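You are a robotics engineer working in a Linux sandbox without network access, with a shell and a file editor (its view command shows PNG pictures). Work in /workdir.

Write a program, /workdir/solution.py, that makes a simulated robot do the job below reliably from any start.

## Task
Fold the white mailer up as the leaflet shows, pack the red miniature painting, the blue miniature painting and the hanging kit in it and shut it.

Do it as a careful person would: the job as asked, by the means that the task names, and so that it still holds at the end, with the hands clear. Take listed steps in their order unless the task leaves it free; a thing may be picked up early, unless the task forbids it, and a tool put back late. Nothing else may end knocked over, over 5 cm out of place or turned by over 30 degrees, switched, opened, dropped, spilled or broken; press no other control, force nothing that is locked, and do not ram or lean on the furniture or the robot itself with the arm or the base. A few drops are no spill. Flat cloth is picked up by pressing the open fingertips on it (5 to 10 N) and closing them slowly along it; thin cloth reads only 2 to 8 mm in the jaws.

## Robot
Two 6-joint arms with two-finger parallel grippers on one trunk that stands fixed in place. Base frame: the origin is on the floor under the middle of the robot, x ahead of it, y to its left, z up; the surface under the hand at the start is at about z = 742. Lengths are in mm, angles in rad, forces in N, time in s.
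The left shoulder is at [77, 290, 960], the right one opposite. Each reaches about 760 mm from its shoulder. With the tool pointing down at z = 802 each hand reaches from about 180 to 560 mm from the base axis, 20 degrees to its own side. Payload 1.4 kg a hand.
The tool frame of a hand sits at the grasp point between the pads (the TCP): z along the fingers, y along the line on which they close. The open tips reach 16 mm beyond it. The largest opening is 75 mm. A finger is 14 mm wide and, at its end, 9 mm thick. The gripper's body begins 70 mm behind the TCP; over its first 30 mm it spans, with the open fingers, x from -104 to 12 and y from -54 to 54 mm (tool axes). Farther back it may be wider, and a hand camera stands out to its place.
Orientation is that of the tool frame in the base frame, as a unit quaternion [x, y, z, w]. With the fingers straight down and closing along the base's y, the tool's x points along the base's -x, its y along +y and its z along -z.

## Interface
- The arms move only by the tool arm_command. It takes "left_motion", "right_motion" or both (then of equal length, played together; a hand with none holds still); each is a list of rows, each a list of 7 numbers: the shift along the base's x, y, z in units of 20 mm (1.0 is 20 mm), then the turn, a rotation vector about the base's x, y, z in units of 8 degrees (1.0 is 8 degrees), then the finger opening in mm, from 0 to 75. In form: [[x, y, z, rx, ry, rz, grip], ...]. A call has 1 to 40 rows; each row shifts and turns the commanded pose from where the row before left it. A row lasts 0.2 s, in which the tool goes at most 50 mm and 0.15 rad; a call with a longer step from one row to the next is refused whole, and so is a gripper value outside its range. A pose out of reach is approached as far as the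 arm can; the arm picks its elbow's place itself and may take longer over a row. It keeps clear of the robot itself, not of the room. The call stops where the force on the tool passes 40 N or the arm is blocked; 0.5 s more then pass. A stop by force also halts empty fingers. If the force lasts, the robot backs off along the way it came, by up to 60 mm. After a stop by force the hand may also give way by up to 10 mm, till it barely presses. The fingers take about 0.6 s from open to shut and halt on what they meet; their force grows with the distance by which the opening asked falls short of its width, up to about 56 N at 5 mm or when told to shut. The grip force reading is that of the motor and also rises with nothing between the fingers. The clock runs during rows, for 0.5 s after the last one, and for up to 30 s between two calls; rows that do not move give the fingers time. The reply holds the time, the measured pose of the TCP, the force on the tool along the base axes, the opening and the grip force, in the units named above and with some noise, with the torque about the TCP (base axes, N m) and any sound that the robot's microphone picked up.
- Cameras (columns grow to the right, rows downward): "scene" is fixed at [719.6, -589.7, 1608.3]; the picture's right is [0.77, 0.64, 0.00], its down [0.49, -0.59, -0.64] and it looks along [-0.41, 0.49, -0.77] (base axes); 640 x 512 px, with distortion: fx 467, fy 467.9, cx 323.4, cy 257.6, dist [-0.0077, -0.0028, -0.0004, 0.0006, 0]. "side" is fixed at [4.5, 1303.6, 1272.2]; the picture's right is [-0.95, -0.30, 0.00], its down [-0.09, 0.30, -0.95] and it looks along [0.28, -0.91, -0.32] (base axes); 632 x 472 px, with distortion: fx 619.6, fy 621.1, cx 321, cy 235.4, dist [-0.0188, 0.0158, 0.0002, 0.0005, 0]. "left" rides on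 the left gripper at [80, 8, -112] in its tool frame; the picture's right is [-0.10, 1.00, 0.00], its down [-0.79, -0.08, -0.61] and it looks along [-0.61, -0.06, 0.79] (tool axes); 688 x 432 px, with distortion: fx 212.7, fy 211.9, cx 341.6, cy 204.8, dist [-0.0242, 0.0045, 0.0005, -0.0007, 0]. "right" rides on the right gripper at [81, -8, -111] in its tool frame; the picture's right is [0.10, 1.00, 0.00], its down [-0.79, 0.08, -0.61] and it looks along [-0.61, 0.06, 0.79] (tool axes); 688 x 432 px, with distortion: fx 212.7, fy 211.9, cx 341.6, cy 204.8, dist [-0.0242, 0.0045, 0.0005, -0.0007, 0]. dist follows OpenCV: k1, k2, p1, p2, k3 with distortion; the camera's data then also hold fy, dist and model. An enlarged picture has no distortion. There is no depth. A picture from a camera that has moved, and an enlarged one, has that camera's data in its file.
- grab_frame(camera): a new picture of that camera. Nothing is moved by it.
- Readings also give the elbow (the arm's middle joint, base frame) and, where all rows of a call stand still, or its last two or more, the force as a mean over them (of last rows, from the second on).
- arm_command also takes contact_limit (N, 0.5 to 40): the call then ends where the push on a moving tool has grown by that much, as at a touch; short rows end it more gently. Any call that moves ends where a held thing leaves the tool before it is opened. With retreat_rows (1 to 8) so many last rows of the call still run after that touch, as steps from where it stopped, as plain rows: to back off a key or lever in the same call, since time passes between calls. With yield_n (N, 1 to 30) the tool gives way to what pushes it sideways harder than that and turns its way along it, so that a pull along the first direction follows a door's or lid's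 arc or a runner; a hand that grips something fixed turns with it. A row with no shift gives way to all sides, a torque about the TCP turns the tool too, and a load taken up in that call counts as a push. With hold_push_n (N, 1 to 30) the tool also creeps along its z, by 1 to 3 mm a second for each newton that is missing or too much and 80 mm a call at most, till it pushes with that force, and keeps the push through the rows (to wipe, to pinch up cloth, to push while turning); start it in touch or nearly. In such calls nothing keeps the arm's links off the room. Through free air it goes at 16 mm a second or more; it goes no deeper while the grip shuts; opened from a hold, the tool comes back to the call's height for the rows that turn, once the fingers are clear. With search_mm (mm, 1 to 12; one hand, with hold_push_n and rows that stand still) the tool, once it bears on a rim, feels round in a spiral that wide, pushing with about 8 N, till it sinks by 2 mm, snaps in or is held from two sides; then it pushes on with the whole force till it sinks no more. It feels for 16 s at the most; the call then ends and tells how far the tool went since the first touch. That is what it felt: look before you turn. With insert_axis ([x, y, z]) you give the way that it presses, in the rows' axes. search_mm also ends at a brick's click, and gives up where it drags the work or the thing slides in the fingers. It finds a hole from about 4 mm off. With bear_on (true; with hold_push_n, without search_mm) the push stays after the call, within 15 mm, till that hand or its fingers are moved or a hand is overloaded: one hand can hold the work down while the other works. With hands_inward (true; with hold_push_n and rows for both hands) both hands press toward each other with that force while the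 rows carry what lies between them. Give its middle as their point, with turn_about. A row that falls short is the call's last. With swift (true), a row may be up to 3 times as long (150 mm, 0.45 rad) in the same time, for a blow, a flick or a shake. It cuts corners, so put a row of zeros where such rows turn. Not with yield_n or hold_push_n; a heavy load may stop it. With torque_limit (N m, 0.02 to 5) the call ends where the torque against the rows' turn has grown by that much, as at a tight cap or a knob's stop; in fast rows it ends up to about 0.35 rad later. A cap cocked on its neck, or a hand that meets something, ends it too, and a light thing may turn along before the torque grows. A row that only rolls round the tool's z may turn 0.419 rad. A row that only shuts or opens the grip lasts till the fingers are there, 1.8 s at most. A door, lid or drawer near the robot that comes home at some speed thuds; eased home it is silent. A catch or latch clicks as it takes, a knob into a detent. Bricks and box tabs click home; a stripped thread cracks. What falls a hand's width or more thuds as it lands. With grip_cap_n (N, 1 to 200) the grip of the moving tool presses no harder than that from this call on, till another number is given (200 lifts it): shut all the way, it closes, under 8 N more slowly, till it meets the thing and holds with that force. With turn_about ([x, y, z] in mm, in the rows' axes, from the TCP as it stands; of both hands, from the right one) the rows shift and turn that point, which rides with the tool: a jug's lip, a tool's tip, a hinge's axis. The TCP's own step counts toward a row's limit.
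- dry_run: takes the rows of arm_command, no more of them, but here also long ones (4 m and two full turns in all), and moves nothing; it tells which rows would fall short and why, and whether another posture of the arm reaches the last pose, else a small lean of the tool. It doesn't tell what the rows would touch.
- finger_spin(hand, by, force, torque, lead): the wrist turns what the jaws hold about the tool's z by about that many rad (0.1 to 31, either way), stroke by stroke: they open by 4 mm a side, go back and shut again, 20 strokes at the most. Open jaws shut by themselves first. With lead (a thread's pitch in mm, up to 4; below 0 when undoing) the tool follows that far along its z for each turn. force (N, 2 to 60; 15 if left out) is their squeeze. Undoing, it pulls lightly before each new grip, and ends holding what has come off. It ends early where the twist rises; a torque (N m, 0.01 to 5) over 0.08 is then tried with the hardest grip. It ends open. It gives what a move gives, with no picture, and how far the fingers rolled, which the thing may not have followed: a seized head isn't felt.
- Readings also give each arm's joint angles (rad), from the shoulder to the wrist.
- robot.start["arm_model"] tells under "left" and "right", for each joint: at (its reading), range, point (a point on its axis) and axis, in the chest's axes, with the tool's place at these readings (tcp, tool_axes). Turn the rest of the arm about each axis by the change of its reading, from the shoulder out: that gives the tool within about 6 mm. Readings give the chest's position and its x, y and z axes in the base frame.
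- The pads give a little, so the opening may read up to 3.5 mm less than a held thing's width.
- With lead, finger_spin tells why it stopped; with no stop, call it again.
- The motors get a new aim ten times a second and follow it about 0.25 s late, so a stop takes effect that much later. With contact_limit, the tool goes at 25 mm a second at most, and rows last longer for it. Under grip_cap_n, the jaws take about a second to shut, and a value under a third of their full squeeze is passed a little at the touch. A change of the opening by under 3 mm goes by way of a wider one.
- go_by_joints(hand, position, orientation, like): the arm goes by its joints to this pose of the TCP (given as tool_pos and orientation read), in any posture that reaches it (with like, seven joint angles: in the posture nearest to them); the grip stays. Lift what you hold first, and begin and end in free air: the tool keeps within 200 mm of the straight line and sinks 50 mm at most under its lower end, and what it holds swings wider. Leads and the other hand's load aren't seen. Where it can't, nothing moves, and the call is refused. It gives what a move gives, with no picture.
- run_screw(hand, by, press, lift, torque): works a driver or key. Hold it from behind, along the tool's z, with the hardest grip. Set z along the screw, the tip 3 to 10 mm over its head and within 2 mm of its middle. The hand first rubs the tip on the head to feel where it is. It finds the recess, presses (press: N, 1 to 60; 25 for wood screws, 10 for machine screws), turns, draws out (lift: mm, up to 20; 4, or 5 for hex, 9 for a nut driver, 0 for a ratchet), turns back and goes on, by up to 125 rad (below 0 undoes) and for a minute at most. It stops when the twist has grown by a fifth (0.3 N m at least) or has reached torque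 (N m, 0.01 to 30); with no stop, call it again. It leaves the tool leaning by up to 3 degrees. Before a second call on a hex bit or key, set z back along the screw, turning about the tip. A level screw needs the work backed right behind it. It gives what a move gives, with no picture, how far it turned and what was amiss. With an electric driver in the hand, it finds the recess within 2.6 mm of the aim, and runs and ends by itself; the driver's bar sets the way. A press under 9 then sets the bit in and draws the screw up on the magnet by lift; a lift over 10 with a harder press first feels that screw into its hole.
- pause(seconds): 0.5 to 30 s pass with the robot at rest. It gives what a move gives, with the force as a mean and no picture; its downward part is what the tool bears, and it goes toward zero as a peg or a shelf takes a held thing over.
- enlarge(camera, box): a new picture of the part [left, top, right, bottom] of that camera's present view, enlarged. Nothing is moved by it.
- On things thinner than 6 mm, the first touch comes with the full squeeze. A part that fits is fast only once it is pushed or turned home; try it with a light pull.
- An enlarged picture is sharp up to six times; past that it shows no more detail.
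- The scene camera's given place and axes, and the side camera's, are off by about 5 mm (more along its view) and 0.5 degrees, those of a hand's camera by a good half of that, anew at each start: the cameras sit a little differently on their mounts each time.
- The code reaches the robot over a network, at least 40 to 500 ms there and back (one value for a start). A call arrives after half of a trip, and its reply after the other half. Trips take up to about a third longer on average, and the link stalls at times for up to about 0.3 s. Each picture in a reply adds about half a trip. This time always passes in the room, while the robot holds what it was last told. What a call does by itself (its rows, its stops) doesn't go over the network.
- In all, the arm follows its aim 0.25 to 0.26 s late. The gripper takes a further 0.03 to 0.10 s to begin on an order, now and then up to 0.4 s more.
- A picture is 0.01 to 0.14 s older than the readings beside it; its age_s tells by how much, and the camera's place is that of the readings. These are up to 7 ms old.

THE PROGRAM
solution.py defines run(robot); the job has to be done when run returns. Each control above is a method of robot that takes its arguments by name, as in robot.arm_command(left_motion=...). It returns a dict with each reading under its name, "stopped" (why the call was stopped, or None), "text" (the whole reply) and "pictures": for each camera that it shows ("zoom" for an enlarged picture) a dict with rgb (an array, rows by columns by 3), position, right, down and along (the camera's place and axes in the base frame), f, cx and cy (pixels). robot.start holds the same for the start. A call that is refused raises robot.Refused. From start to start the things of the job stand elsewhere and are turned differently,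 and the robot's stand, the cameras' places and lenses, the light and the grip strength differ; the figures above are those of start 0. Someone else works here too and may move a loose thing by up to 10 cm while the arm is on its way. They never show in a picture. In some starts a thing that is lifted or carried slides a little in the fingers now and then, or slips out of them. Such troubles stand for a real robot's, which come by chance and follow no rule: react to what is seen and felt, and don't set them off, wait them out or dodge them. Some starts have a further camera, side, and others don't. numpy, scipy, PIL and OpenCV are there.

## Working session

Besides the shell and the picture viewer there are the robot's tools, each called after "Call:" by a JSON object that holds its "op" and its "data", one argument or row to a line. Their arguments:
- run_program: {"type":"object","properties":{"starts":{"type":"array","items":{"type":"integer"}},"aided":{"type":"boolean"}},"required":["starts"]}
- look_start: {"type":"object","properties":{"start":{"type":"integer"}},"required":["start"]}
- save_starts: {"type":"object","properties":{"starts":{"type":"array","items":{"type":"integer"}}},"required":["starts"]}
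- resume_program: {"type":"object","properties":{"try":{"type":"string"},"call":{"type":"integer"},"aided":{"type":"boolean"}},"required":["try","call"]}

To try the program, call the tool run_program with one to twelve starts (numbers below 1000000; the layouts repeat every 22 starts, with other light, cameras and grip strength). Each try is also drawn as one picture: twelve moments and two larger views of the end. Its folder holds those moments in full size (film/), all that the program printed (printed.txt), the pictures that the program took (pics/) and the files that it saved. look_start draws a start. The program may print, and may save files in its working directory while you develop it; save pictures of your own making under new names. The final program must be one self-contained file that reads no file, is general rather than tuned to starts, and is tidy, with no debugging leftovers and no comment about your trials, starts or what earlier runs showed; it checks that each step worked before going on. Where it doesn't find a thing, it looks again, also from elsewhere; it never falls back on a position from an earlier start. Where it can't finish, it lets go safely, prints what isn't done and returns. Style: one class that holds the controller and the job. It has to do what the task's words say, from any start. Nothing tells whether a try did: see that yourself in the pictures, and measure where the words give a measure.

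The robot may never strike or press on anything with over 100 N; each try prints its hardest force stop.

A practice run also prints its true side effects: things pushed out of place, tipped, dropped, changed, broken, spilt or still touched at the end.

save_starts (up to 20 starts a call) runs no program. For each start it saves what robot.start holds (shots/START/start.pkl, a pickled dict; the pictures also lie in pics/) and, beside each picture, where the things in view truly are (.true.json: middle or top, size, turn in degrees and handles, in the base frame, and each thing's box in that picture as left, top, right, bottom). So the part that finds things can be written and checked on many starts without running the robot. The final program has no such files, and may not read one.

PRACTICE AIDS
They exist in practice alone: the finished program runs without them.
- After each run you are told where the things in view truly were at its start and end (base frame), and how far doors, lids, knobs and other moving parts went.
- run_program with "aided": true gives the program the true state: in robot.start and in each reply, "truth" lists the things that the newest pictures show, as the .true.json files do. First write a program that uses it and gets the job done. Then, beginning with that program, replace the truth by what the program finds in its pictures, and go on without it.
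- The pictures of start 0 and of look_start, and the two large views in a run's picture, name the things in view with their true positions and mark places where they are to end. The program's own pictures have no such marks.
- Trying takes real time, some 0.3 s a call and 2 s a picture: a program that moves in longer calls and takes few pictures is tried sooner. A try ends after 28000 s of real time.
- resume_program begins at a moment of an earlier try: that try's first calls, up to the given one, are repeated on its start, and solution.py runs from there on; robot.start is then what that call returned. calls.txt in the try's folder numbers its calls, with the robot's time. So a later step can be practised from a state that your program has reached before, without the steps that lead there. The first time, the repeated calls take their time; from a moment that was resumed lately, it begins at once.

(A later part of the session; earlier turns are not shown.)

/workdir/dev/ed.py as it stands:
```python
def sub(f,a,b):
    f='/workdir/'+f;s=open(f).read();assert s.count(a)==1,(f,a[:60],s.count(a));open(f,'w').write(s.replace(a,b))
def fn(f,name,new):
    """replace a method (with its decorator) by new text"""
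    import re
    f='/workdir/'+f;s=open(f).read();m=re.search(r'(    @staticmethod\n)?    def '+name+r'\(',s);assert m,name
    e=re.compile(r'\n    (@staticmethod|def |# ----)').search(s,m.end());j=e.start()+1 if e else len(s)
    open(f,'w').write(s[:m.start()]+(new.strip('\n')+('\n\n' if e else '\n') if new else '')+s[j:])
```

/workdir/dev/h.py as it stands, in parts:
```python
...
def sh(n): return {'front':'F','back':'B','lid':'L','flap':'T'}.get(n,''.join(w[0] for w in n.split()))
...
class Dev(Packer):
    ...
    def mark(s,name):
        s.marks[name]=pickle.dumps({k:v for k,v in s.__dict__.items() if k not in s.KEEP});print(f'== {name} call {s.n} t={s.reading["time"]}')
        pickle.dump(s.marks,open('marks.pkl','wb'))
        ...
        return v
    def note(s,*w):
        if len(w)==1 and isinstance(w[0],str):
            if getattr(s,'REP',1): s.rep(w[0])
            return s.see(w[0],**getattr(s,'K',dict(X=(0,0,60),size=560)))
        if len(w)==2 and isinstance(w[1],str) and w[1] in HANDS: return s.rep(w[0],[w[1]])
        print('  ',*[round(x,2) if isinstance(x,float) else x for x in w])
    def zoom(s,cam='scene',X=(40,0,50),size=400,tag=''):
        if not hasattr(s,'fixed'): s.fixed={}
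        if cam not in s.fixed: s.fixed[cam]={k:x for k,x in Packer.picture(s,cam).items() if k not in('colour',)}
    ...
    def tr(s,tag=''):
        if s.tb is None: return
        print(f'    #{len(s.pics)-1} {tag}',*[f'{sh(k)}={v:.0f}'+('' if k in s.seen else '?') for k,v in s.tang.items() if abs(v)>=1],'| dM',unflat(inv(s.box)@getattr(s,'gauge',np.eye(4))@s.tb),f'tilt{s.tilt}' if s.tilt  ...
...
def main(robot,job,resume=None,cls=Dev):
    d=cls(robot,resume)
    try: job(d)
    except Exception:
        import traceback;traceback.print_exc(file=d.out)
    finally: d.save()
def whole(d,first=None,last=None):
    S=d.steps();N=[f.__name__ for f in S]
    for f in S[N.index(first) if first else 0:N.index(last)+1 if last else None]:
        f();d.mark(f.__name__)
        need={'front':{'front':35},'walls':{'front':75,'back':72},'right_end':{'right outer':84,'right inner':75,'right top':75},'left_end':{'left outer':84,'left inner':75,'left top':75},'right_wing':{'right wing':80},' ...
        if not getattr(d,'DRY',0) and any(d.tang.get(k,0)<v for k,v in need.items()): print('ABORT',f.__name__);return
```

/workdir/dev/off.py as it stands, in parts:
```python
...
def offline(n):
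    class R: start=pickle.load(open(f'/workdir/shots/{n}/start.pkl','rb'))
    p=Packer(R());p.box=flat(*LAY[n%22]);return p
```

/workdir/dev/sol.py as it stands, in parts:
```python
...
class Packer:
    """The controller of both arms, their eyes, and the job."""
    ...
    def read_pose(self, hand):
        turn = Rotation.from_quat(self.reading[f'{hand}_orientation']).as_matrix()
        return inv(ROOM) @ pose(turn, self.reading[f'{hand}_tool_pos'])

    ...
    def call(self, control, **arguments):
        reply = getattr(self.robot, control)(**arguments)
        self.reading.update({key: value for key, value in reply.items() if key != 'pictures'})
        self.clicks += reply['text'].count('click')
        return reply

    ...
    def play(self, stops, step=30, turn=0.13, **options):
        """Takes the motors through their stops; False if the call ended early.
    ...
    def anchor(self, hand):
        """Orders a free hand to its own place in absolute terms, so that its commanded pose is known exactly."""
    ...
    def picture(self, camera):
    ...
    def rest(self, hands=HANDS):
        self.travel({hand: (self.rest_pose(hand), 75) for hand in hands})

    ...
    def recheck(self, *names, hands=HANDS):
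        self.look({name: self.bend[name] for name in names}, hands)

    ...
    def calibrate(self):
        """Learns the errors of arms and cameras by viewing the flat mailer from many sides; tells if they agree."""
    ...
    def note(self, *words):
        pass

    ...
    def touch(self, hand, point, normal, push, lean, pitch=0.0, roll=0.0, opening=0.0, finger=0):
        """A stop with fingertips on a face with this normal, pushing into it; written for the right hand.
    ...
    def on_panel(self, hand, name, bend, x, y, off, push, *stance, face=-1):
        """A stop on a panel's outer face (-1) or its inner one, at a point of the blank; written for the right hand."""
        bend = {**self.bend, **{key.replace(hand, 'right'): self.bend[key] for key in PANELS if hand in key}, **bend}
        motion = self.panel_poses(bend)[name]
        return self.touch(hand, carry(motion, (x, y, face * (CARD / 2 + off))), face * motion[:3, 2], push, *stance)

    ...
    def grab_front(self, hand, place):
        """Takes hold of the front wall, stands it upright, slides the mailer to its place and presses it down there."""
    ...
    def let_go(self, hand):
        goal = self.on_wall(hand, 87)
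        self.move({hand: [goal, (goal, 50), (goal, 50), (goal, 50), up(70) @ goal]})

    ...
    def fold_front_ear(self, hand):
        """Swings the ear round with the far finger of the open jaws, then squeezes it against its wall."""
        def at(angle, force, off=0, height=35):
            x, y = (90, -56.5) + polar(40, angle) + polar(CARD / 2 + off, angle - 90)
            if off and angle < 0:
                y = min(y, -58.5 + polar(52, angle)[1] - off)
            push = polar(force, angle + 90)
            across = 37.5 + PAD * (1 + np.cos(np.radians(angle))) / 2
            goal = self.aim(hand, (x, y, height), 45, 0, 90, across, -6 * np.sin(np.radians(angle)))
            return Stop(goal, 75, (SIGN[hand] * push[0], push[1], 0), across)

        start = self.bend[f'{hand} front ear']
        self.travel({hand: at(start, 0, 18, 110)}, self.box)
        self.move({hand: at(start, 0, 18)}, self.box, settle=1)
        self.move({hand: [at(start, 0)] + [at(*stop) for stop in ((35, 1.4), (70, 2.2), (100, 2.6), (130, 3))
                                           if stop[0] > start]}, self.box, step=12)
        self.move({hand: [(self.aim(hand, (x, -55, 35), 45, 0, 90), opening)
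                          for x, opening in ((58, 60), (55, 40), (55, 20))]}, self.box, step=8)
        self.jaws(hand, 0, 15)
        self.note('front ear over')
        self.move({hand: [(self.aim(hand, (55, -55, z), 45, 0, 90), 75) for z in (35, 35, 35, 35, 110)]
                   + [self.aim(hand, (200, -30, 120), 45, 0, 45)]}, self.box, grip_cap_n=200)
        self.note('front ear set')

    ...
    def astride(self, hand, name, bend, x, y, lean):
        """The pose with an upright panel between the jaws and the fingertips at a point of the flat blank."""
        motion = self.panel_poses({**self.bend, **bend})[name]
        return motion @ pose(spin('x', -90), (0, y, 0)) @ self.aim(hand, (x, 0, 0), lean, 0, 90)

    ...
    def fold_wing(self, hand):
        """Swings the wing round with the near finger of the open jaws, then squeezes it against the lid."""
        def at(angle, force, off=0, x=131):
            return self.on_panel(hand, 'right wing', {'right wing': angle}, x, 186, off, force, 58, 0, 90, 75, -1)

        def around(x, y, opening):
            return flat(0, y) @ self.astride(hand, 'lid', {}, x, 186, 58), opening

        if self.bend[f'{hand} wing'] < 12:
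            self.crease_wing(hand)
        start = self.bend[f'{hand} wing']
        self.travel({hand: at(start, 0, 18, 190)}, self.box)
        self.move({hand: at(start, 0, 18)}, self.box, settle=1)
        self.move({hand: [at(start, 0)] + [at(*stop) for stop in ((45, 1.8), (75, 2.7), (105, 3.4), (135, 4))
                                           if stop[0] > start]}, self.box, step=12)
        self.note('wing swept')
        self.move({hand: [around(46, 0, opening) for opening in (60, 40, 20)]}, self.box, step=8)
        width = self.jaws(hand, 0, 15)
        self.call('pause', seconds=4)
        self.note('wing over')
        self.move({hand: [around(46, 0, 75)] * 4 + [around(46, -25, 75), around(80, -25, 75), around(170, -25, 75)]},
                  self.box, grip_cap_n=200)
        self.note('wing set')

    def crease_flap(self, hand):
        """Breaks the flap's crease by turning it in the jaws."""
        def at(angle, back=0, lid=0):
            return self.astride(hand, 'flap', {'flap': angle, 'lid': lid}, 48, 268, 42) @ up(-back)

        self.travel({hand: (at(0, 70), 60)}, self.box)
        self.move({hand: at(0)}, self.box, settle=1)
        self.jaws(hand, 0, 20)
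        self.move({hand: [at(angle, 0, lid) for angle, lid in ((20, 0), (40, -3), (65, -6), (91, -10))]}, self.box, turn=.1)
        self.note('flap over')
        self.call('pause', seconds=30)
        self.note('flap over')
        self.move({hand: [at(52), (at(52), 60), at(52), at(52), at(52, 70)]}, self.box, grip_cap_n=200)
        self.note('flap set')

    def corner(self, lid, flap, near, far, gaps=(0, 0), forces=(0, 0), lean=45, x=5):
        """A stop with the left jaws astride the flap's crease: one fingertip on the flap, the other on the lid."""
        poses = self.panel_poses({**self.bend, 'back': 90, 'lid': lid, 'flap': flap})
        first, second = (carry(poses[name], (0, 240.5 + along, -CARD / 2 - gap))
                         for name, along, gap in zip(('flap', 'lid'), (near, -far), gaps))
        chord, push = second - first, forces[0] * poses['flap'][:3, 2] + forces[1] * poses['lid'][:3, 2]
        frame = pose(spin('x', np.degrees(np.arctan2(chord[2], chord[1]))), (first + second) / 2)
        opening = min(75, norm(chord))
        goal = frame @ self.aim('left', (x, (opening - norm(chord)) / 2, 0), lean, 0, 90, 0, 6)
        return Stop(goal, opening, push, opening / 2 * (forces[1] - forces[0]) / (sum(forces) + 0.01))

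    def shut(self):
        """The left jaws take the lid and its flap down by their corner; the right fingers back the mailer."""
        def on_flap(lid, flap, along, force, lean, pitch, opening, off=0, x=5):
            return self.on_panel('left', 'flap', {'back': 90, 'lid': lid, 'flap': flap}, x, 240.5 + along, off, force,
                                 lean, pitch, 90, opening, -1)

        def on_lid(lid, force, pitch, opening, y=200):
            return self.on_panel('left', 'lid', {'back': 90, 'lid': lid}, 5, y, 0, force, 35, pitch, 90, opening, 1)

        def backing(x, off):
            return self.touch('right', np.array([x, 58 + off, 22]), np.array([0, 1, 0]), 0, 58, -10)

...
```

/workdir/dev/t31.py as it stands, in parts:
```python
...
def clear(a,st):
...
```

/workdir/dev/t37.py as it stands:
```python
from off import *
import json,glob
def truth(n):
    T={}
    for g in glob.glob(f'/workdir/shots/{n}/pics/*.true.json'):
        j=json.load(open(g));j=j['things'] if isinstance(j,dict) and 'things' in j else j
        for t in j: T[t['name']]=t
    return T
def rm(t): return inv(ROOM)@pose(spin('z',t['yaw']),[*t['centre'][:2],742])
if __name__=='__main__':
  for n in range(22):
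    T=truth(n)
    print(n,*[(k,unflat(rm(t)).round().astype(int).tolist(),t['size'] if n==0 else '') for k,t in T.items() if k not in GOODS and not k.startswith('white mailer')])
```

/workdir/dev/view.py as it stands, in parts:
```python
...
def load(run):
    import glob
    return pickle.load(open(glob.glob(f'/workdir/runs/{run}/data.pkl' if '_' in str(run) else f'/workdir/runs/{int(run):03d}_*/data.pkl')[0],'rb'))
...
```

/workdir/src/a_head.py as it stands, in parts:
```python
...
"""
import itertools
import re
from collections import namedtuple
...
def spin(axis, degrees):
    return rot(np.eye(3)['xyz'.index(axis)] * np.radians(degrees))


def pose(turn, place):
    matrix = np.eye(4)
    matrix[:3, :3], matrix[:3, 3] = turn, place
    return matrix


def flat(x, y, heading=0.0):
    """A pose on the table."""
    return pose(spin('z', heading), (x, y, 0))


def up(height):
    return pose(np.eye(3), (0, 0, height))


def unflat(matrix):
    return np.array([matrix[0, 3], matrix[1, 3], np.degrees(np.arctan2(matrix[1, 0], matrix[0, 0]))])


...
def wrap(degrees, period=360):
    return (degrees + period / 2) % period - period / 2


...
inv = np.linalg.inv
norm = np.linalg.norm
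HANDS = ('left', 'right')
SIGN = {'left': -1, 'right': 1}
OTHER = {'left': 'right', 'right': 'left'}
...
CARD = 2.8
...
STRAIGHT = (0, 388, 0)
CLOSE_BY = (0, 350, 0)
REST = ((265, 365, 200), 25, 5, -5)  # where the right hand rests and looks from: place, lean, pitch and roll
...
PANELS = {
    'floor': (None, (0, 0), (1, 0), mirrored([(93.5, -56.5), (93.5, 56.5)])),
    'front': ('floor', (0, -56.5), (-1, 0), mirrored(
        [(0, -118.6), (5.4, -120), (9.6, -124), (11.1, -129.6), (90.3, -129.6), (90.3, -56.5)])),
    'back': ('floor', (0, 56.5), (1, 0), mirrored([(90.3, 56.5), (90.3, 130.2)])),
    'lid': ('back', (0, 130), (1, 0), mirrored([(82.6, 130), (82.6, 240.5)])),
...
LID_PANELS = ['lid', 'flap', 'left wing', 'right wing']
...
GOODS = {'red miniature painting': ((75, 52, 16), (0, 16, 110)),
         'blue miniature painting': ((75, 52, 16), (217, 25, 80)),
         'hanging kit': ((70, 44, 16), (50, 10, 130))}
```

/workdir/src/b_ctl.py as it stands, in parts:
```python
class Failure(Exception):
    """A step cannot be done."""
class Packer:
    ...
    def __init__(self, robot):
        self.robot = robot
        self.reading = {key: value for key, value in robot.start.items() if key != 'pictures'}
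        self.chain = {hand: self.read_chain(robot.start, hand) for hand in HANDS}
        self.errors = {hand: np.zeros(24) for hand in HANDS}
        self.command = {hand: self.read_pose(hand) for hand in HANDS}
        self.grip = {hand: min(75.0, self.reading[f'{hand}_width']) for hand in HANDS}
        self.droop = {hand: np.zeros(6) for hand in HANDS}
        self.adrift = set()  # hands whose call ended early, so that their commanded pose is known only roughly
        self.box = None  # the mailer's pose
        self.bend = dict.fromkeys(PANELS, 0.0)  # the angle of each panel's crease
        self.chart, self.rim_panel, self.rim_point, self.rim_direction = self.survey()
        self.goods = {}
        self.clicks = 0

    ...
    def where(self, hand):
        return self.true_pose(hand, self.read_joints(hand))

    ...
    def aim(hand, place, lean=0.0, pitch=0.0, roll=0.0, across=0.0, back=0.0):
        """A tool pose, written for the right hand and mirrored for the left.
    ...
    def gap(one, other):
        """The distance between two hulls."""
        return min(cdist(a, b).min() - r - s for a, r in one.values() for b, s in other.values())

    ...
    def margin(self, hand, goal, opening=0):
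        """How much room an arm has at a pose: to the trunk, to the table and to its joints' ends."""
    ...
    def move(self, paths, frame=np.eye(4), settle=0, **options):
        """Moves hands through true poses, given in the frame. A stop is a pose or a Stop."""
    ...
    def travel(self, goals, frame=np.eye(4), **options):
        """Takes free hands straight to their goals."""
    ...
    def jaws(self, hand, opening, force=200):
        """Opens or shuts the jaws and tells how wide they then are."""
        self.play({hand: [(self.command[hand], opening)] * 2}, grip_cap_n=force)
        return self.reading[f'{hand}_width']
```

```bash
cd /workdir/dev; cat > /workdir/src/e_goods.py <<'E'

    # ------------------------------------------------------------ handling the goods

    def grasp(self, hand, turn, lean):
        """The tool's pose in the frame of one of the goods, with the jaws across its short side."""
        return flat(0, 0, turn) @ self.aim(hand, (0, 0, 3 + abs(lean) / 12), lean, 0, 90)

    def elbow_room(self, hand, goal, card):
        """How good a pose is for taking or laying a thing. The far side of the table is shunned: the leaflet is there."""
        hull = self.hull(hand, goal, 75)
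        if hull is None:
            return -99.0
        far = max((points[:, 1] - 0.35 * points[:, 2]).max() + radius for points, radius in hull.values())
        room = min(15, self.gap(hull, card) + 10, *(self.margin(hand, goal @ up(-back), 75) for back in (0, 80)))
        return room - max(0, far - 590) / 8

    def best_grasp(self, hand, place, leans, card):
        """The grasp that leaves the arm most room, and that room; of equal ones, that with the first lean."""
        grasps = [self.grasp(hand, turn, lean) for lean in leans for turn in (0, 180)]
        return max(((self.elbow_room(hand, place @ grasp, card), grasp) for grasp in grasps), key=lambda pair: pair[0])

    def seek(self, names):
        """Finds goods on the table, from more and more viewpoints."""
        missing = list(names)
        for stand in (REST, ((400, 380, 230), -10, 0, 0), ((200, 380, 230), 10, 15, 45), ((420, 330, 200), 0, -15, 90)):
            self.travel({hand: (self.aim(hand, *stand), 75) for hand in HANDS})
            views = [self.picture(camera) for camera in (*HANDS, 'scene')]
            for name in missing[:]:
                fits = [fit for fit in (self.spot(view, name) for view in views) if fit and fit[1] < 6]
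                if fits:
                    self.goods[name] = min(fits, key=lambda fit: fit[1])[0]
                    missing.remove(name)
            if not missing:
                return
        raise Failure(f'the {missing[0]} is not to be seen')

    def pick(self, name, packing):
        """Picks up one of the goods. Tells the hand, the grasp, and whether that is one for packing it."""
        card = self.card({})
        for _ in range(7):
            place = self.goods[name]
            hand = 'left' if place[0, 3] < self.box[0, 3] else 'right'
            room, grasp = self.best_grasp(hand, place, PACKING_LEANS, card)
            if not packing or room < 4:
                grasp = self.best_grasp(hand, place, LEANS, card)[1]
            self.travel({hand: (up(10) @ place @ grasp @ up(-80), 75)})
            fit = self.spot(self.picture(hand), name)
            if not fit or fit[1] > 4:
                self.seek([name])
                continue
            x, y, turn = unflat(inv(place) @ fit[0])
            self.goods[name] = place @ flat(x, y, wrap(turn, 180))
            self.note('spotted', name, unflat(fit[0]), fit[1], room)
            if np.hypot(x, y) > 25 or abs(wrap(turn, 180)) > 25:
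                continue
            goal = self.goods[name] @ grasp
            self.move({hand: goal @ up(-32)}, settle=1)
            self.move({hand: goal}, step=12)
            self.jaws(hand, 0, 25)
            self.load = hand, name, grasp
            self.move({hand: up(20) @ goal}, step=12)
            if self.holds():
                return hand, grasp, packing and room >= 4
            self.lay(goal)
        raise Failure(f'the {name} could not be picked up')

    def holds(self):
        hand, name, _ = self.load
        return abs(self.reading[f'{hand}_width'] + 1.5 - GOODS[name][0][1]) < 5

    def lay(self, goal):
        """Sets the held thing down on the table and draws the hand away."""
        hand = self.load[0]
        self.move({hand: goal}, step=15)
        self.jaws(hand, 75)
        self.load = None
        self.move({hand: [goal @ up(-30), up(20) @ goal @ up(-70)]})

    def parking(self, hand, name, grasp):
        """The tool's pose for laying one of the goods on a free part of the table, well to the side."""
        others = [place[:2, 3] for other, place in self.goods.items() if other != name]
        card, choices = self.card({}), []
        points = np.concatenate([points[:, :2] for points, _ in card.values()])
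        for spot in itertools.product((-400, -460, -520, -580) if hand == 'left' else (535, 580), range(320, 521, 50)):
            free = min(norm(points - spot, axis=1).min() - 80, *(norm(other - spot) - 105 for other in others), 15)
            for heading in -SIGN[hand] * np.array([70, 110, 30]) if free > -20 else ():
                place = up(1) @ flat(*spot, heading)
                room = min(free, self.best_grasp(hand, place, PACKING_LEANS[:1], card)[0])
                choices += [(min(room, self.elbow_room(hand, goal, card)), goal)
                            for goal in (place @ grasp, place @ flat(0, 0, 180) @ grasp)]
            if choices and max(room for room, _ in choices) >= 15:
                break
        if not choices:
            raise Failure(f'there is no free place for the {name}')
        self.note('parking', max(room for room, _ in choices))
        return max(choices, key=lambda choice: choice[0])[1]

    def park(self):
        """Puts the held thing aside."""
        hand = self.load[0]
        goal = self.parking(*self.load)
        self.move({hand: up(25) @ self.where(hand)})
        self.travel({hand: up(45) @ goal})
        self.lay(goal if self.holds() else up(40) @ goal)

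    def clear_table(self):
        """Puts aside those goods that lie where the mailer is going to be turned and folded."""
        for _ in range(8):
            self.seek(GOODS)
            near = [name for name, place in self.goods.items() if -340 < place[0, 3] < 500]
            if not near:
                return
            self.pick(near[0], False)
            self.park()
        raise Failure('the table could not be cleared for folding')

    def lies_inside(self, hand, name, layer):
        """Tells whether the hand's camera sees the thing inside the mailer."""
        fit = self.spot(self.picture(hand), name, CARD + 16 * layer)
        self.note('inside', name, fit and (unflat(inv(self.box) @ fit[0]), fit[1]))
        return bool(fit) and (np.abs(unflat(inv(self.box) @ fit[0])[:2]) < (65, 42)).all()

    def pack(self, name, layer):
        """Lays one of the goods on the pile in the middle of the mailer."""
        for _ in range(5):
            self.seek([name])
            hand, grasp, suitable = self.pick(name, True)
            if not suitable:
                self.park()
                continue
            goal = max((pose(spin('x', 7) @ spin('z', turn), (SIGN[hand] * 4, 11, 3)) @ grasp for turn in (0, 180)),
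                       key=lambda goal: SIGN[hand] * goal[0, 0])
            beside, over, above = (pose(np.eye(3), (SIGN[hand] * x, y, z)) @ goal
                                   for x, y, z in ((230, -10, 25), (180, -10, 92), (0, 0, 92)))
            self.travel({hand: beside}, self.box)
            if self.holds():
                self.move({hand: [over, above]}, self.box, settle=1)
                self.note('above')
                if self.holds():
                    self.move({hand: [up(CARD + 16 * layer + height) @ goal for height in (10, -2)]}, self.box, step=12)
                    self.note('laid')
                    self.jaws(hand, GOODS[name][0][1] + 8)
                self.load = None
                self.move({hand: [up(CARD) @ above, (up(20) @ above, 75)]}, self.box, step=20, grip_cap_n=200)
                if self.lies_inside(hand, name, layer):
                    del self.goods[name]
                    self.recheck('back')
                    return
            self.load = None
            self.move({hand: (up(20) @ over, 75)}, self.box, grip_cap_n=200)
        raise Failure(f'the {name} could not be packed')

E
cat > /tmp/e2.py <<'E'
from ed import *
sub('src/b_ctl.py',"        self.goods = {}\n","        self.goods = {}  # the poses of the goods that lie on the table\n        self.load = None  # the hand that holds one of them, its name, and the grasp\n")
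sub('src/a_head.py',"""         'hanging kit': ((70, 44, 16), (50, 10, 130))}
""","""         'hanging kit': ((70, 44, 16), (50, 10, 130))}
LEANS = (0, 12, -12, 24, -24, 36)  # of a hand that takes one of them, along its length
PACKING_LEANS = (18, 12, 24)
""")
E
PYTHONPATH=. python3 /tmp/e2.py; python3 mk.py
cat > t39.py <<'E'
from t37 import *
import time
for n in range(22):
    P=offline(n);T=truth(n);P.goods={k:rm(T[k]) for k in GOODS};o=[];card=P.card({});t=time.time()
    for name in GOODS:
        pl=P.goods[name];hand='left' if pl[0,3]<P.box[0,3] else 'right';s=''
        if -340<pl[0,3]<500:
            r,g=P.best_grasp(hand,pl,LEANS,card);W=[];P.note=lambda *w:W.append(w[1]);goal=P.parking(hand,name,g);pl=P.goods[name]=flat(*unflat(goal@inv(g)))
            s=f'{r:.0f} l{np.degrees(np.arccos(-g[2,2])):.0f}>{W[0]:.0f}{unflat(pl).round().astype(int).tolist()}'
        o.append((s,pl,hand))
    P.box=flat(*STRAIGHT);P.bend.update({k:90 for k in PANELS if k not in LID_PANELS+['floor']});card=P.card({})
    print(n,*[f'{s} p{P.best_grasp(h,pl,PACKING_LEANS,card)[0]:.0f}' for s,pl,h in o],f'{time.time()-t:.0f}s',sep=' | ')
E
python3 t39.py
```

```text
0 | 15 l0>15[-400, 320, -110] p15 | 15 l0>15[-400, 470, -110] p15 | 15 l12>15[535, 320, -70] p15 | 4s
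1 |  p15 | 15 l24>15[-400, 470, 30] p15 | 15 l0>15[535, 320, -70] p15 | 3s
2 |  p15 | 15 l0>15[-400, 470, 70] p15 | 15 l0>15[535, 320, -70] p15 | 3s
3 |  p15 | 15 l0>15[-400, 320, 70] p15 | 15 l36>15[535, 320, 110] p15 | 3s
4 | 15 l0>15[-400, 320, -110] p15 | 15 l12>15[-400, 470, 30] p15 | 15 l0>15[535, 320, -70] p15 | 5s
5 | 15 l0>15[-400, 320, 70] p15 | 15 l0>15[-400, 470, 70] p15 | 15 l0>15[535, 320, -70] p15 | 5s
6 | 15 l0>15[-400, 370, 70] p15 | 15 l0>15[-400, 520, -150] p15 | 15 l0>15[535, 320, -70] p15 | 6s
7 |  p15 | 15 l0>15[-400, 420, 70] p15 | 15 l12>15[535, 320, -70] p15 | 3s
8 | 15 l0>15[-460, 320, -110] p15 |  p15 | 15 l0>15[535, 320, -70] p15 | 5s
9 | 15 l0>15[-400, 320, -110] p15 | 15 l0>15[-400, 470, -110] p15 | 15 l0>15[535, 320, -70] p15 | 5s
10 |  p15 | 15 l24>15[-460, 470, 30] p15 | 15 l0>15[535, 320, -70] p15 | 4s
11 | 15 l12>15[-400, 320, -110] p15 | 15 l36>15[-400, 470, 70] p15 | 15 l0>15[535, 320, -70] p15 | 4s
12 | 15 l0>15[-400, 320, 70] p15 | 15 l12>15[-400, 470, 30] p15 | 15 l0>15[535, 320, -70] p15 | 5s
13 | 15 l0>15[-400, 470, 70] p15 |  p15 | 12 l24>15[535, 320, -70] p15 | 3s
14 | 15 l24>15[-520, 470, 30] p15 |  p15 | 15 l12>15[535, 320, -70] p15 | 4s
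15 | 15 l0>15[-400, 320, 70] p15 | 15 l0>15[-400, 470, 70] p15 | 15 l0>15[535, 320, 110] p15 | 5s
16 | 15 l0>15[-400, 320, 70] p15 | 15 l0>15[-400, 470, 70] p15 | 15 l0>15[535, 320, -70] p15 | 5s
17 |  p15 |  p15 | 15 l0>15[535, 320, 110] p15 | 2s
18 |  p8 | 15 l0>15[-400, 420, -110] p15 | 15 l0>15[535, 320, 110] p15 | 4s
19 | 15 l0>15[-400, 320, -110] p15 | 15 l12>15[-400, 470, 70] p15 | 15 l0>15[535, 320, -70] p15 | 7s
20 | 15 l0>15[-400, 420, -110] p15 |  p15 | 15 l12>15[535, 320, -70] p15 | 4s
21 | 15 l0>15[-400, 320, 70] p15 | 15 l12>15[-400, 470, 70] p15 | 15 l0>15[535, 320, -70] p15 | 6s
```

```bash
cd /workdir/dev; cat > /tmp/e3.py <<'E'
from ed import *
F='src/f_lid.py'
sub(F,"        width = self.jaws(hand, 0, 15)\n","        self.jaws(hand, 0, 15)\n")
sub(F,"""[around(46, 0, 75)] * 4 + [around(46, -25, 75), around(80, -25, 75), around(170, -25, 75)]},
                  self.box, grip_cap_n=200)""","""[around(46, 0, 75)] * 4 + [around(x, -33, 75) for x in (46, 80, 170)]},
                  self.box, grip_cap_n=200)""")
fn(F,'crease_flap','''
    def crease_flap(self, hand):
        """Bends the flap over by turning it in the jaws."""
        def at(angle, back=0, lid=0):
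            return self.astride(hand, 'flap', {'flap': angle, 'lid': self.bend['lid'] + lid}, 48, 268, 42) @ up(-back)

        start = self.bend['flap']
        self.travel({hand: (at(start, 70), 60)}, self.box)
        self.move({hand: at(start)}, self.box, settle=1)
        self.jaws(hand, 0, 20)
        self.move({hand: [at(angle, 0, lid) for angle, lid in ((20, 0), (40, -3), (65, -6), (91, -10))
                          if angle > start or angle > 90]}, self.box, turn=.1)
        self.call('pause', seconds=30)
        self.note('flap over')
        self.move({hand: [at(52), (at(52), 60), at(52), at(52), at(52, 70)]}, self.box, grip_cap_n=200)
        self.note('flap set')

    def fold_until(self, hand, name, fold, wanted, enough):
        """Folds one of the lid's panels till it stays at about the wanted angle, and finds out where it stays."""
        for _ in range(3):
            if self.bend[name] < wanted - 8:
                fold(hand)
                self.look({'lid': self.bend['lid'], name: wanted}, [hand])
        if self.bend[name] < enough:
            raise Failure(f'the {name} does not stay folded')

    def ready_lid(self):
        """Folds the wings and the flap in, while the other hand holds the front wall."""
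        for hand in HANDS[::-1]:
            self.grab_front(OTHER[hand], CLOSE_BY)
            self.fold_until(hand, f'{hand} wing', self.fold_wing, 102, 84)
            if hand == 'left':
                self.fold_until(hand, 'flap', self.crease_flap, 50, 35)
            self.let_go(OTHER[hand])
            self.recheck('lid')
            self.mark(f'{hand} wing')
''')
fn(F,'shut','''
    def on_lid(self, lid, force, pitch, opening=75):
        return self.on_panel('left', 'lid', {'back': 90, 'lid': lid}, 5, 200, 0, force, 35, pitch, 90, opening, 1)

    def lower_lid(self):
        """The left jaws take the lid and its flap down by their corner; the right fingers back the mailer."""
        def on_flap(lid, flap, along, force, lean, off=0, x=5):
            return self.on_panel('left', 'flap', {'back': 90, 'lid': lid, 'flap': flap}, x, 240.5 + along, off, force,
                                 lean, -3, 90, 75, -1)

        def backing(x, off):
            return self.touch('right', np.array([x, 58 + off, 22]), np.array([0, 1, 0]), 0, 58, -10)

        self.travel({'right': backing(130, 20), 'left': on_flap(-6, 50, 46, 0, 48, 20, 110)}, self.box)
        self.move({'right': backing(10, 14), 'left': on_flap(-6, 50, 46, 0, 48, 20)}, self.box)
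        self.move({'right': backing(10, 2)}, self.box, step=6, settle=1)
        self.note('backed')
        stops = [on_flap(*stop) for stop in ((-6, 53, 46, 0, 48), (1, 63, 46, 1.4, 48), (6, 76, 46, 2.6, 48),
                                             (6, 90, 45, 3.8, 46), (3, 104, 44, 4.6, 45))]
        stops += [self.corner(*stop) for stop in ((5, 120, 50, 32, (0, 5), (5.5, 0)), (22, 128, 49, 38, (0, 0), (6, 4.5)),
                                                  (38, 128, 47, 43, (0, 0), (6, 4)), (52, 128, 43, 45, (0, 0), (6, 4.5)),
                                                  (64, 126, 37, 45, (0, 0), (6, 5)))]
        for number, stop in enumerate(stops + [self.on_lid(69, 4, 20, 60), self.on_lid(79, 4, 8), self.on_lid(85, 5, 4)]):
            self.move({'left': stop}, self.box, step=10, turn=.08)
            self.note(f'lid {number}')
        self.call('pause', seconds=5)
        self.move({'right': [backing(10, 15), backing(130, 25)],
                   'left': [self.on_lid(87, 0, 4), up(60) @ self.on_lid(87, 0, 4).pose]}, self.box, step=15)

    def press_lid(self):
        self.travel({'left': (up(25) @ self.on_lid(self.bend['lid'] - 3, 0, 8).pose, 75)}, self.box)
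        self.move({'left': [self.on_lid(self.bend['lid'], 2, 8), self.on_lid(90, 10, 4)]}, self.box, step=8)
        self.call('pause', seconds=5)
        self.move({'left': [self.on_lid(90, 0, 4), up(60) @ self.on_lid(90, 0, 4).pose]}, self.box, step=15)

    def shut(self):
        """Brings the lid down between the side walls, with its wings and its flap inside."""
        for _ in range(4):
            if self.bend['lid'] > 62:
                self.press_lid()
            else:
                self.lower_lid()
            self.bend['flap'] = 87
            self.look({'lid': 92})
            if self.bend['back'] + self.bend['lid'] > 176:
                return
            self.recheck('flap', 'left wing', 'right wing')
        raise Failure('the lid does not shut')
''')
fn(F,'slide','')
E
PYTHONPATH=. python3 /tmp/e3.py
cat > ../src/g_job.py <<'E'

    # ------------------------------------------------------------ the job

    def get_ready(self):
        for hand in HANDS:
            self.anchor(hand)
        if not any(self.calibrate() for _ in range(3)):
            raise Failure('the cameras could not be matched with the arms')
        self.sync()
        self.clear_table()
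        self.recheck()

    def pack_all(self):
        for layer, name in enumerate(GOODS):
            self.pack(name, layer)

    def let_all_go(self):
        """Sets down what is held and takes the hands clear."""
        if self.load and self.holds():
            self.park()
        self.play({hand: [(self.read_pose(hand), None), *[(self.read_pose(hand), 75)] * 4,
                          (up(30) @ self.read_pose(hand) @ up(-60), 75)] for hand in HANDS}, step=15, grip_cap_n=200)
        self.rest()

    def steps(self):
        return [(self.get_ready, 'finding the things'), (self.raise_front, 'lifting the front wall'),
                (self.stand_walls, 'standing the front and back walls up'), (self.fold_ends, 'folding the side walls'),
                (self.pack_all, 'packing'), (self.ready_lid, 'folding the wings and the flap'),
                (self.shut, 'shutting the lid')]

    def work(self):
        steps = self.steps()
        try:
            while steps:
                steps[0][0]()
                self.mark(steps.pop(0)[0].__name__)
        except (Failure, self.robot.Refused) as failure:
            print(f'Stopped: {failure}. Not done: {", ".join(words for _, words in steps)}.')
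            with contextlib.suppress(Failure, self.robot.Refused):
                self.let_all_go()
        else:
            print('The mailer is folded, packed and shut.')


def run(robot):
    Packer(robot).work()
E
python3 - <<'E'
from ed import *
sub('src/a_head.py','import itertools\n','import contextlib\nimport itertools\n')
fn('dev/h.py','look','''
    def look(s,expected,hands=HANDS):
        s.nl=getattr(s,'nl',0)+1;s.tag=f'L{s.nl} look';s.exp=dict(expected)
        try: super().look(expected,hands)
        finally: s.tag=''
        if s.tb is not None: s.tr('look')
''')
fn('dev/h.py','sync','''
    def sync(s):
        if s.tb is not None: s.gauge=s.box@inv(s.tb)
''')
sub('dev/h.py',"    def note(s,*w):\n","""    def note(s,*w):
        if w[0]=='seen':
            f=w[1];s.pics[-1]['exp']=w[2]
            if s.tb is None: return print(f'   seen ev{f.evidence:.0f} s{f.share:.2f}',unflat(f.box).round(),*[f'{sh(k)}:{f.bend[k]:.0f}' for k in {'back':0,**w[2]}])
            e=unflat(inv(getattr(s,'gauge',np.eye(4))@s.tb)@f.box);bad=[f'{sh(k)}{s.tang[k]:.0f}:{f.bend[k]-s.tang[k]:+.0f}' for k in PANELS if k in s.tang and abs(f.bend[k]-s.tang[k])>(2.5 if k=='back' else 8)]
            if bad or max(abs(e))>3 or f.share<.42: print(f'   SEEN L{s.nl} ev{f.evidence:.0f} s{f.share:.2f}',e.round(),*bad)
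            return
""")
s=open('h.py').read();open('h.py','w').write(s[:s.index('def whole(')])
E
cat > ../solution.py <<'E'
import sys; sys.path.insert(0,'/workdir/dev')
from h import *
def run(robot): main(robot,job)
def job(d):
    d.BLIND=1
    d.work()
E
python3 mk.py; python3 -c "import h"; python3 -m pyflakes sol.py 2>/dev/null | head; tail -30 ../src/f_lid.py | head -5
```

```text
        stops += [self.corner(*stop) for stop in ((5, 120, 50, 32, (0, 5), (5.5, 0)), (22, 128, 49, 38, (0, 0), (6, 4.5)),
                                                  (38, 128, 47, 43, (0, 0), (6, 4)), (52, 128, 43, 45, (0, 0), (6, 4.5)),
                                                  (64, 126, 37, 45, (0, 0), (6, 5)))]
        for number, stop in enumerate(stops + [self.on_lid(69, 4, 20, 60), self.on_lid(79, 4, 8), self.on_lid(85, 5, 4)]):
            self.move({'left': stop}, self.box, step=10, turn=.08)
```

Call:
{"op": "run_program", "data": {
  "starts": [1,5,11,3],
  "aided": true
}}

```text
start 1: the program ran to its end; ended at 1283 s after 560 calls; force stops 0; side effects: none; picture: runs/088_start1/film.png
truly, at the start (base frame, mm): white mailer middle [373.0, 16.0, 743.0], turned -101.0 degrees; red miniature painting middle [353.0, 446.0, 750.0], turned 94.0 degrees; white mailer inside top [377.0, 15.0, 745.0], turned -101.0 degrees; blue miniature painting middle [550.0, 308.0, 750.0], turned -60.0 degrees; hanging kit middle [497.0, -234.0, 750.0], turned -132.0 degrees; white mailer left front ear middle [304.0, 146.0, 743.0], turned to -0.0 degrees (shut 90.0, open 0.0); white mailer left inner wall middle [411.0, 221.0, 743.0], turned to 0.0 degrees (shut 90.0, open 0.0); white mailer left wall top middle [404.0, 183.0, 743.0],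 turned to 0.0 degrees (shut 90.0, open 0.0); white mailer left outer wall middle [397.0, 144.0, 743.0], turned to -0.0 degrees (shut 90.0, open 0.0); white mailer left back ear middle [484.0, 112.0, 743.0], turned to 0.0 degrees (shut 90.0, open 0.0); white mailer front wall middle [282.0, 33.0, 743.0], turned to 0.0 degrees (shut 90.0, open 0.0); white mailer right inner wall middle [334.0, -190.0, 743.0], turned to 0.0 degrees (shut 90.0, open 0.0); white mailer back wall middle [464.0, -1.0, 743.0], turned to -0.0 degrees (shut 90.0, open 0.0); white mailer right wall top middle [342.0, -151.0, 743.0], turned to 0.0 degrees (shut 90.0, open 0.0); white mailer left lid wing middle [574.0, 89.0, 743.0], turned to 0.0 degrees (shut 90.0, open 0.0); white mailer right front ear middle [262.0, -81.0, 743.0], turned to -0.0 degrees (shut 90.0, open 0.0)
truly, at the end (base frame, mm): white mailer middle [344.0, 6.0, 743.0], turned -90.0 degrees; red miniature painting middle [353.0, 14.0, 753.0], turned -89.0 degrees; white mailer inside top [348.0, 6.0, 745.0], turned -90.0 degrees; blue miniature painting middle [354.0, 12.0, 769.0], turned -89.0 degrees; hanging kit middle [358.0, 4.0, 785.0], turned -89.0 degrees; white mailer left wall top middle [343.0, 96.0, 816.0], turned to 92.6 degrees (shut 90.0, open 0.0); white mailer right wall top middle [344.0, -84.0, 816.0], turned to 93.1 degrees (shut 90.0, open 0.0); white mailer left outer wall middle [343.0, 99.0, 780.0], turned to 89.6 degrees (shut 90.0, open 0.0); white mailer left back ear middle [375.0, 96.0, 779.0], turned to 89.5 degrees (shut 90.0, open 0.0); white mailer left inner wall middle [343.0, 92.0, 780.0], turned to 86.8 degrees (shut 90.0, open 0.0); white mailer left lid wing middle [348.0, 83.0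, 788.0], turned to 100.5 degrees (shut 90.0, open 0.0); white mailer left front ear middle [310.0, 96.0, 780.0], turned to 89.5 degrees (shut 90.0, open 0.0); white mailer right outer wall middle [344.0, -88.0, 780.0], turned to 89.6 degrees (shut 90.0, open 0.0); white mailer right back ear middle [376.0, -84.0, 779.0], turned to 89.5 degrees (shut 90.0, open 0.0); white mailer right inner wall middle [344.0, -81.0, 780.0], turned to 86.3 degrees (shut 90.0, open 0.0); white mailer right front ear middle [311.0, -84.0, 780.0], turned to 89.5 degrees (shut 90.0, open 0.0)
truly, parts that move: white mailer left front ear turns from 90 (shut) to 0 (open) degrees: -0 at the start, -71.9 to 172 on the way, 89.5 at the end; white mailer left inner wall turns from 90 (shut) to 0 (open) degrees: 0 at the start, 0 to 110.5 on the way, 86.8 at the end; white mailer left wall top turns from 90 (shut) to 0 (open) degrees: 0 at the start, -0.1 to 97 on the way, 92.6 at the end; white mailer left outer wall turns from 90 (shut) to 0 (open) degrees: -0 at the start, -0 to 90.6 on the way, 89.6 at the end; white mailer left back ear turns from 90 (shut) to 0 (open) degrees: 0 at the start, -42.4 to 167.1 on the way, 89.5 at the end; white mailer front wall turns from 90 (shut) to 0 (open) degrees: 0 at the start, 0 to 160.7 on the way, 87.5 at the end; white mailer right inner wall turns from 90 (shut) to 0 (open) degrees: 0 at the start, 0 to 109.5 on the way, 86.3 at the end; white mailer back wall turns from 90 (shut) to 0 (open) degrees: -0 at the start, -0 to 151.7 on the way, 88.4 at the end

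start 5: the program ran to its end; ended at 1239 s after 528 calls; force stops 0; side effects: none; picture: runs/088_start5/film.png
truly, at the start (base frame, mm): white mailer middle [412.0, -175.0, 743.0], turned -17.0 degrees; red miniature painting middle [326.0, 268.0, 750.0], turned -19.0 degrees; white mailer inside top [413.0, -171.0, 745.0], turned -17.0 degrees; blue miniature painting middle [497.0, 276.0, 750.0], turned 48.0 degrees; hanging kit middle [364.0, -471.0, 750.0], turned 35.0 degrees; white mailer left lid wing middle [362.0, 33.0, 743.0], turned to 0.0 degrees (shut 90.0, open 0.0); white mailer left back ear middle [329.0, -54.0, 743.0], turned to 0.0 degrees (shut 90.0, open 0.0); white mailer tuck flap middle [492.0, 85.0, 743.0], turned to -0.0 degrees (shut 90.0, open 0.0); white mailer front wall middle [385.0, -264.0, 743.0], turned to 0.0 degrees (shut 90.0, open 0.0); white mailer lid middle [466.0, 1.0, 743.0], turned to -0.0 degrees (shut 90.0, open 0.0); white mailer left front ear middle [275.0, -229.0, 743.0], turned to -0.0 degrees (shut 90.0, open 0.0); white mailer left outer wall middle [288.0, -137.0, 743.0], turned to -0.0 degrees (shut 90.0, open 0.0); white mailer back wall middle [440.0, -86.0, 743.0], turned to -0.0 degrees (shut 90.0, open 0.0); white mailer right front ear middle [495.0, -296.0, 743.0], turned to -0.0 degrees (shut 90.0, open 0.0); white mailer left wall top middle [250.0, -125.0, 743.0], turned to -0.0 degrees (shut 90.0, open 0.0); white mailer left inner wall middle [212.0, -113.0, 743.0], turned to -0.0 degrees (shut 90.0, open 0.0)
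truly, at the end (base frame, mm): white mailer middle [338.0, -15.0, 743.0], turned -90.0 degrees; red miniature painting middle [346.0, -10.0, 753.0], turned -89.0 degrees; white mailer inside top [342.0, -15.0, 745.0], turned -90.0 degrees; blue miniature painting middle [347.0, -7.0, 769.0], turned -89.0 degrees; hanging kit middle [347.0, -15.0, 785.0], turned 92.0 degrees; white mailer right wall top middle [338.0, -106.0, 817.0], turned to 88.7 degrees (shut 90.0, open 0.0); white mailer left wall top middle [337.0, 75.0, 817.0], turned to 84.8 degrees (shut 90.0, open 0.0); white mailer right outer wall middle [338.0, -109.0, 780.0], turned to 89.6 degrees (shut 90.0, open 0.0); white mailer right back ear middle [370.0, -105.0, 779.0], turned to 89.5 degrees (shut 90.0, open 0.0); white mailer right inner wall middle [338.0, -102.0, 781.0], turned to 90.7 degrees (shut 90.0, open 0.0); white mailer right front ear middle [305.0, -106.0, 780.0], turned to 89.5 degrees (shut 90.0, open 0.0); white mailer right lid wing middle [344.0, -92.0, 788.0], turned to 101.3 degrees (shut 90.0, open 0.0); white mailer left outer wall middle [337.0, 78.0, 780.0], turned to 89.6 degrees (shut 90.0, open 0.0); white mailer left back ear middle [369.0, 75.0, 779.0], turned to 89.5 degrees (shut 90.0, open 0.0); white mailer left inner wall middle [337.0, 71.0, 781.0], turned to 94.6 degrees (shut 90.0, open 0.0); white mailer left lid wing middle [343.0, 62.0, 788.0], turned to 100.7 degrees (shut 90.0, open 0.0)
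truly, parts that move: white mailer left lid wing turns from 90 (shut) to 0 (open) degrees: 0 at the start, 0 to 172 on the way, 100.7 at the end; white mailer left back ear turns from 90 (shut) to 0 (open) degrees: 0 at the start, -37.8 to 169.5 on the way, 89.5 at the end; white mailer tuck flap turns from 90 (shut) to 0 (open) degrees: -0 at the start, -1.4 to 114.2 on the way, 85.1 at the end; white mailer front wall turns from 90 (shut) to 0 (open) degrees: 0 at the start, 0 to 160 on the way, 86.8 at the end; white mailer lid turns from 90 (shut) to 0 (open) degrees: -0 at the start, -4 to 94.2 on the way, 94.2 at the end; white mailer left front ear turns from 90 (shut) to 0 (open) degrees: -0 at the start, -69.7 to 172 on the way, 89.5 at the end; white mailer left outer wall turns from 90 (shut) to 0 (open) degrees: -0 at the start, -0 to 90.5 on the way, 89.6 at the end; white mailer back wall turns from 90 (shut) to 0 (open) degrees: -0 at the start, -0 to 150.5 on the way, 88.2 at the end

start 11: the program ran to its end; ended at 924 s after 346 calls; force stops 0; side effects: none; picture: runs/088_start11/film.png
truly, at the start (base frame, mm): white mailer middle [418.0, 12.0, 743.0], turned -104.0 degrees; red miniature painting middle [507.0, 312.0, 750.0], turned -134.0 degrees; white mailer inside top [422.0, 11.0, 745.0], turned -104.0 degrees; blue miniature painting middle [572.0, 193.0, 750.0], turned -17.0 degrees; hanging kit middle [402.0, -290.0, 750.0], turned 174.0 degrees; white mailer right front ear middle [301.0, -78.0, 743.0], turned to -0.0 degrees (shut 90.0, open 0.0); white mailer left front ear middle [356.0, 146.0, 743.0], turned to -0.0 degrees (shut 90.0, open 0.0); white mailer right outer wall middle [387.0,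 -114.0, 743.0], turned to -0.0 degrees (shut 90.0, open 0.0); white mailer right wall top middle [377.0, -153.0, 743.0], turned to 0.0 degrees (shut 90.0, open 0.0); white mailer right inner wall middle [368.0, -191.0, 743.0], turned to 0.0 degrees (shut 90.0, open 0.0); white mailer front wall middle [328.0, 34.0, 743.0], turned to 0.0 degrees (shut 90.0, open 0.0); white mailer left wall top middle [458.0, 177.0, 743.0], turned to 0.0 degrees (shut 90.0, open 0.0); white mailer left inner wall middle [468.0, 215.0, 743.0], turned to 0.0 degrees (shut 90.0, open 0.0); white mailer left outer wall middle [449.0, 138.0, 743.0], turned to -0.0 degrees (shut 90.0, open 0.0); white mailer right back ear middle [479.0, -122.0, 743.0], turned to 0.0 degrees (shut 90.0, open 0.0); white mailer back wall middle [508.0, -10.0, 743.0], turned to -0.0 degrees (shut 90.0, open 0.0)
truly, at the end (base frame, mm): white mailer middle [367.0, -3.0, 743.0], turned -89.0 degrees; red miniature painting middle [313.0, 398.0, 750.0], turned 160.0 degrees; white mailer inside top [371.0, -3.0, 745.0], turned -89.0 degrees; blue miniature painting middle [406.0, 400.0, 750.0], turned -20.0 degrees; hanging kit middle [310.0, -531.0, 750.0], turned -160.0 degrees; white mailer right lid wing middle [438.0, -112.0, 870.0], turned to 1.0 degrees (shut 90.0, open 0.0); white mailer left lid wing middle [435.0, 107.0, 870.0], turned to 0.8 degrees (shut 90.0, open 0.0); white mailer right wall top middle [368.0, -93.0, 817.0], turned to 88.7 degrees (shut 90.0, open 0.0); white mailer left wall top middle [366.0, 87.0, 817.0], turned to 86.9 degrees (shut 90.0, open 0.0); white mailer right outer wall middle [368.0, -97.0, 780.0], turned to 89.6 degrees (shut 90.0, open 0.0); white mailer right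 front ear middle [335.0, -94.0, 780.0], turned to 89.5 degrees (shut 90.0, open 0.0); white mailer left outer wall middle [366.0, 90.0, 780.0], turned to 89.6 degrees (shut 90.0, open 0.0); white mailer right inner wall middle [368.0, -90.0, 781.0], turned to 90.7 degrees (shut 90.0, open 0.0); white mailer right back ear middle [403.0, -93.0, 781.0], turned to 89.5 degrees (shut 90.0, open 0.0); white mailer left front ear middle [333.0, 87.0, 780.0], turned to 89.5 degrees (shut 90.0, open 0.0); white mailer left inner wall middle [366.0, 83.0, 781.0], turned to 92.5 degrees (shut 90.0, open 0.0)
truly, parts that move: white mailer right front ear turns from 90 (shut) to 0 (open) degrees: -0 at the start, -38.6 to 172 on the way, 89.5 at the end; white mailer left front ear turns from 90 (shut) to 0 (open) degrees: -0 at the start, -38.6 to 172 on the way, 89.5 at the end; white mailer right outer wall turns from 90 (shut) to 0 (open) degrees: -0 at the start, -0 to 90.5 on the way, 89.6 at the end; white mailer right wall top turns from 90 (shut) to 0 (open) degrees: 0 at the start, 0 to 91.5 on the way, 88.7 at the end; white mailer right inner wall turns from 90 (shut) to 0 (open) degrees: 0 at the start, 0 to 101.9 on the way, 90.7 at the end; white mailer front wall turns from 90 (shut) to 0 (open) degrees: 0 at the start, 0 to 151.1 on the way, 87 at the end; white mailer left wall top turns from 90 (shut) to 0 (open) degrees: 0 at the start, 0 to 89.3 on the way, 86.9 at the end; white mailer left inner wall turns from 90 (shut) to 0 (open) degrees: 0 at the start, 0 to 110.9 on the way, 92.5 at the end

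start 3: the program ran to its end; ended at 861 s after 303 calls; force stops 0; side effects: none; picture: runs/088_start3/film.png
truly, at the start (base frame, mm): white mailer middle [451.0, -122.0, 743.0], turned 8.0 degrees; red miniature painting middle [491.0, 376.0, 750.0], turned 78.0 degrees; white mailer inside top [450.0, -118.0, 745.0], turned 8.0 degrees; blue miniature painting middle [365.0, 279.0, 750.0], turned 0.0 degrees; hanging kit middle [276.0, -240.0, 750.0], turned 81.0 degrees; white mailer tuck flap middle [415.0, 148.0, 743.0], turned to -0.0 degrees (shut 90.0, open 0.0); white mailer left lid wing middle [319.0, 46.0, 743.0], turned to 0.0 degrees (shut 90.0, open 0.0); white mailer lid middle [427.0, 61.0, 743.0], turned to -0.0 degrees (shut 90.0, open 0.0); white mailer left outer wall middle [322.0, -139.0, 743.0], turned to -0.0 degrees (shut 90.0, open 0.0); white mailer left wall top middle [283.0, -144.0, 743.0], turned to 0.0 degrees (shut 90.0, open 0.0); white mailer left inner wall middle [244.0, -149.0, 743.0], turned to 0.0 degrees (shut 90.0, open 0.0); white mailer left back ear middle [325.0, -46.0, 743.0], turned to 0.0 degrees (shut 90.0, open 0.0); white mailer left front ear middle [349.0, -228.0, 743.0], turned to -0.0 degrees (shut 90.0, open 0.0); white mailer right lid wing middle [535.0, 75.0, 743.0], turned to 0.0 degrees (shut 90.0, open 0.0); white mailer back wall middle [439.0, -29.0, 743.0], turned to -0.0 degrees (shut 90.0, open 0.0); white mailer front wall middle [463.0, -213.0, 743.0], turned to 0.0 degrees (shut 90.0, open 0.0)
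truly, at the end (base frame, mm): white mailer middle [383.0, 23.0, 743.0], turned -87.0 degrees; red miniature painting middle [491.0, 376.0, 750.0], turned 78.0 degrees; white mailer inside top [387.0, 23.0, 745.0], turned -87.0 degrees; blue miniature painting middle [294.0, 411.0, 750.0], turned -16.0 degrees; hanging kit middle [349.0, -512.0, 750.0], turned 24.0 degrees; white mailer right lid wing middle [456.0, -82.0, 870.0], turned to 0.1 degrees (shut 90.0, open 0.0); white mailer left lid wing middle [444.0, 136.0, 870.0], turned to 0.8 degrees (shut 90.0, open 0.0); white mailer right wall top middle [388.0, -67.0, 817.0], turned to 83.0 degrees (shut 90.0, open 0.0); white mailer left wall top middle [378.0, 113.0, 817.0], turned to 85.8 degrees (shut 90.0, open 0.0); white mailer right outer wall middle [388.0, -70.0, 780.0], turned to 89.6 degrees (shut 90.0, open 0.0); white mailer right front ear middle [355.0, -69.0, 780.0], turned to 89.5 degrees (shut 90.0, open 0.0); white mailer left outer wall middle [378.0, 116.0, 780.0], turned to 89.6 degrees (shut 90.0, open 0.0); white mailer left front ear middle [345.0, 111.0, 780.0], turned to 89.5 degrees (shut 90.0, open 0.0); white mailer right inner wall middle [387.0, -63.0, 781.0], turned to 96.4 degrees (shut 90.0, open 0.0); white mailer left inner wall middle [378.0, 109.0, 781.0], turned to 93.6 degrees (shut 90.0, open 0.0); white mailer right back ear middle [422.0, -65.0, 781.0], turned to 89.5 degrees (shut 90.0, open 0.0)
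truly, parts that move: white mailer tuck flap turns from 90 (shut) to 0 (open) degrees: -0 at the start, -1.5 to 0.1 on the way, -0.8 at the end; white mailer left lid wing turns from 90 (shut) to 0 (open) degrees: 0 at the start, 0 to 6.2 on the way, 0.8 at the end; white mailer lid turns from 90 (shut) to 0 (open) degrees: -0 at the start, -5.5 to 0.4 on the way, -0.2 at the end; white mailer left outer wall turns from 90 (shut) to 0 (open) degrees: -0 at the start, -0 to 90.4 on the way, 89.6 at the end; white mailer left wall top turns from 90 (shut) to 0 (open) degrees: 0 at the start, -0.1 to 92.3 on the way, 85.8 at the end; white mailer left inner wall turns from 90 (shut) to 0 (open) degrees: 0 at the start, 0 to 111.3 on the way, 93.6 at the end; white mailer left back ear turns from 90 (shut) to 0 (open) degrees: 0 at the start, -42.3 to 169.7 on the way, 89.5 at the end; white mailer left front ear turns from 90 (shut) to 0 (open) degrees: -0 at the start, -36.7 to 172 on the way, 89.5 at the end
```

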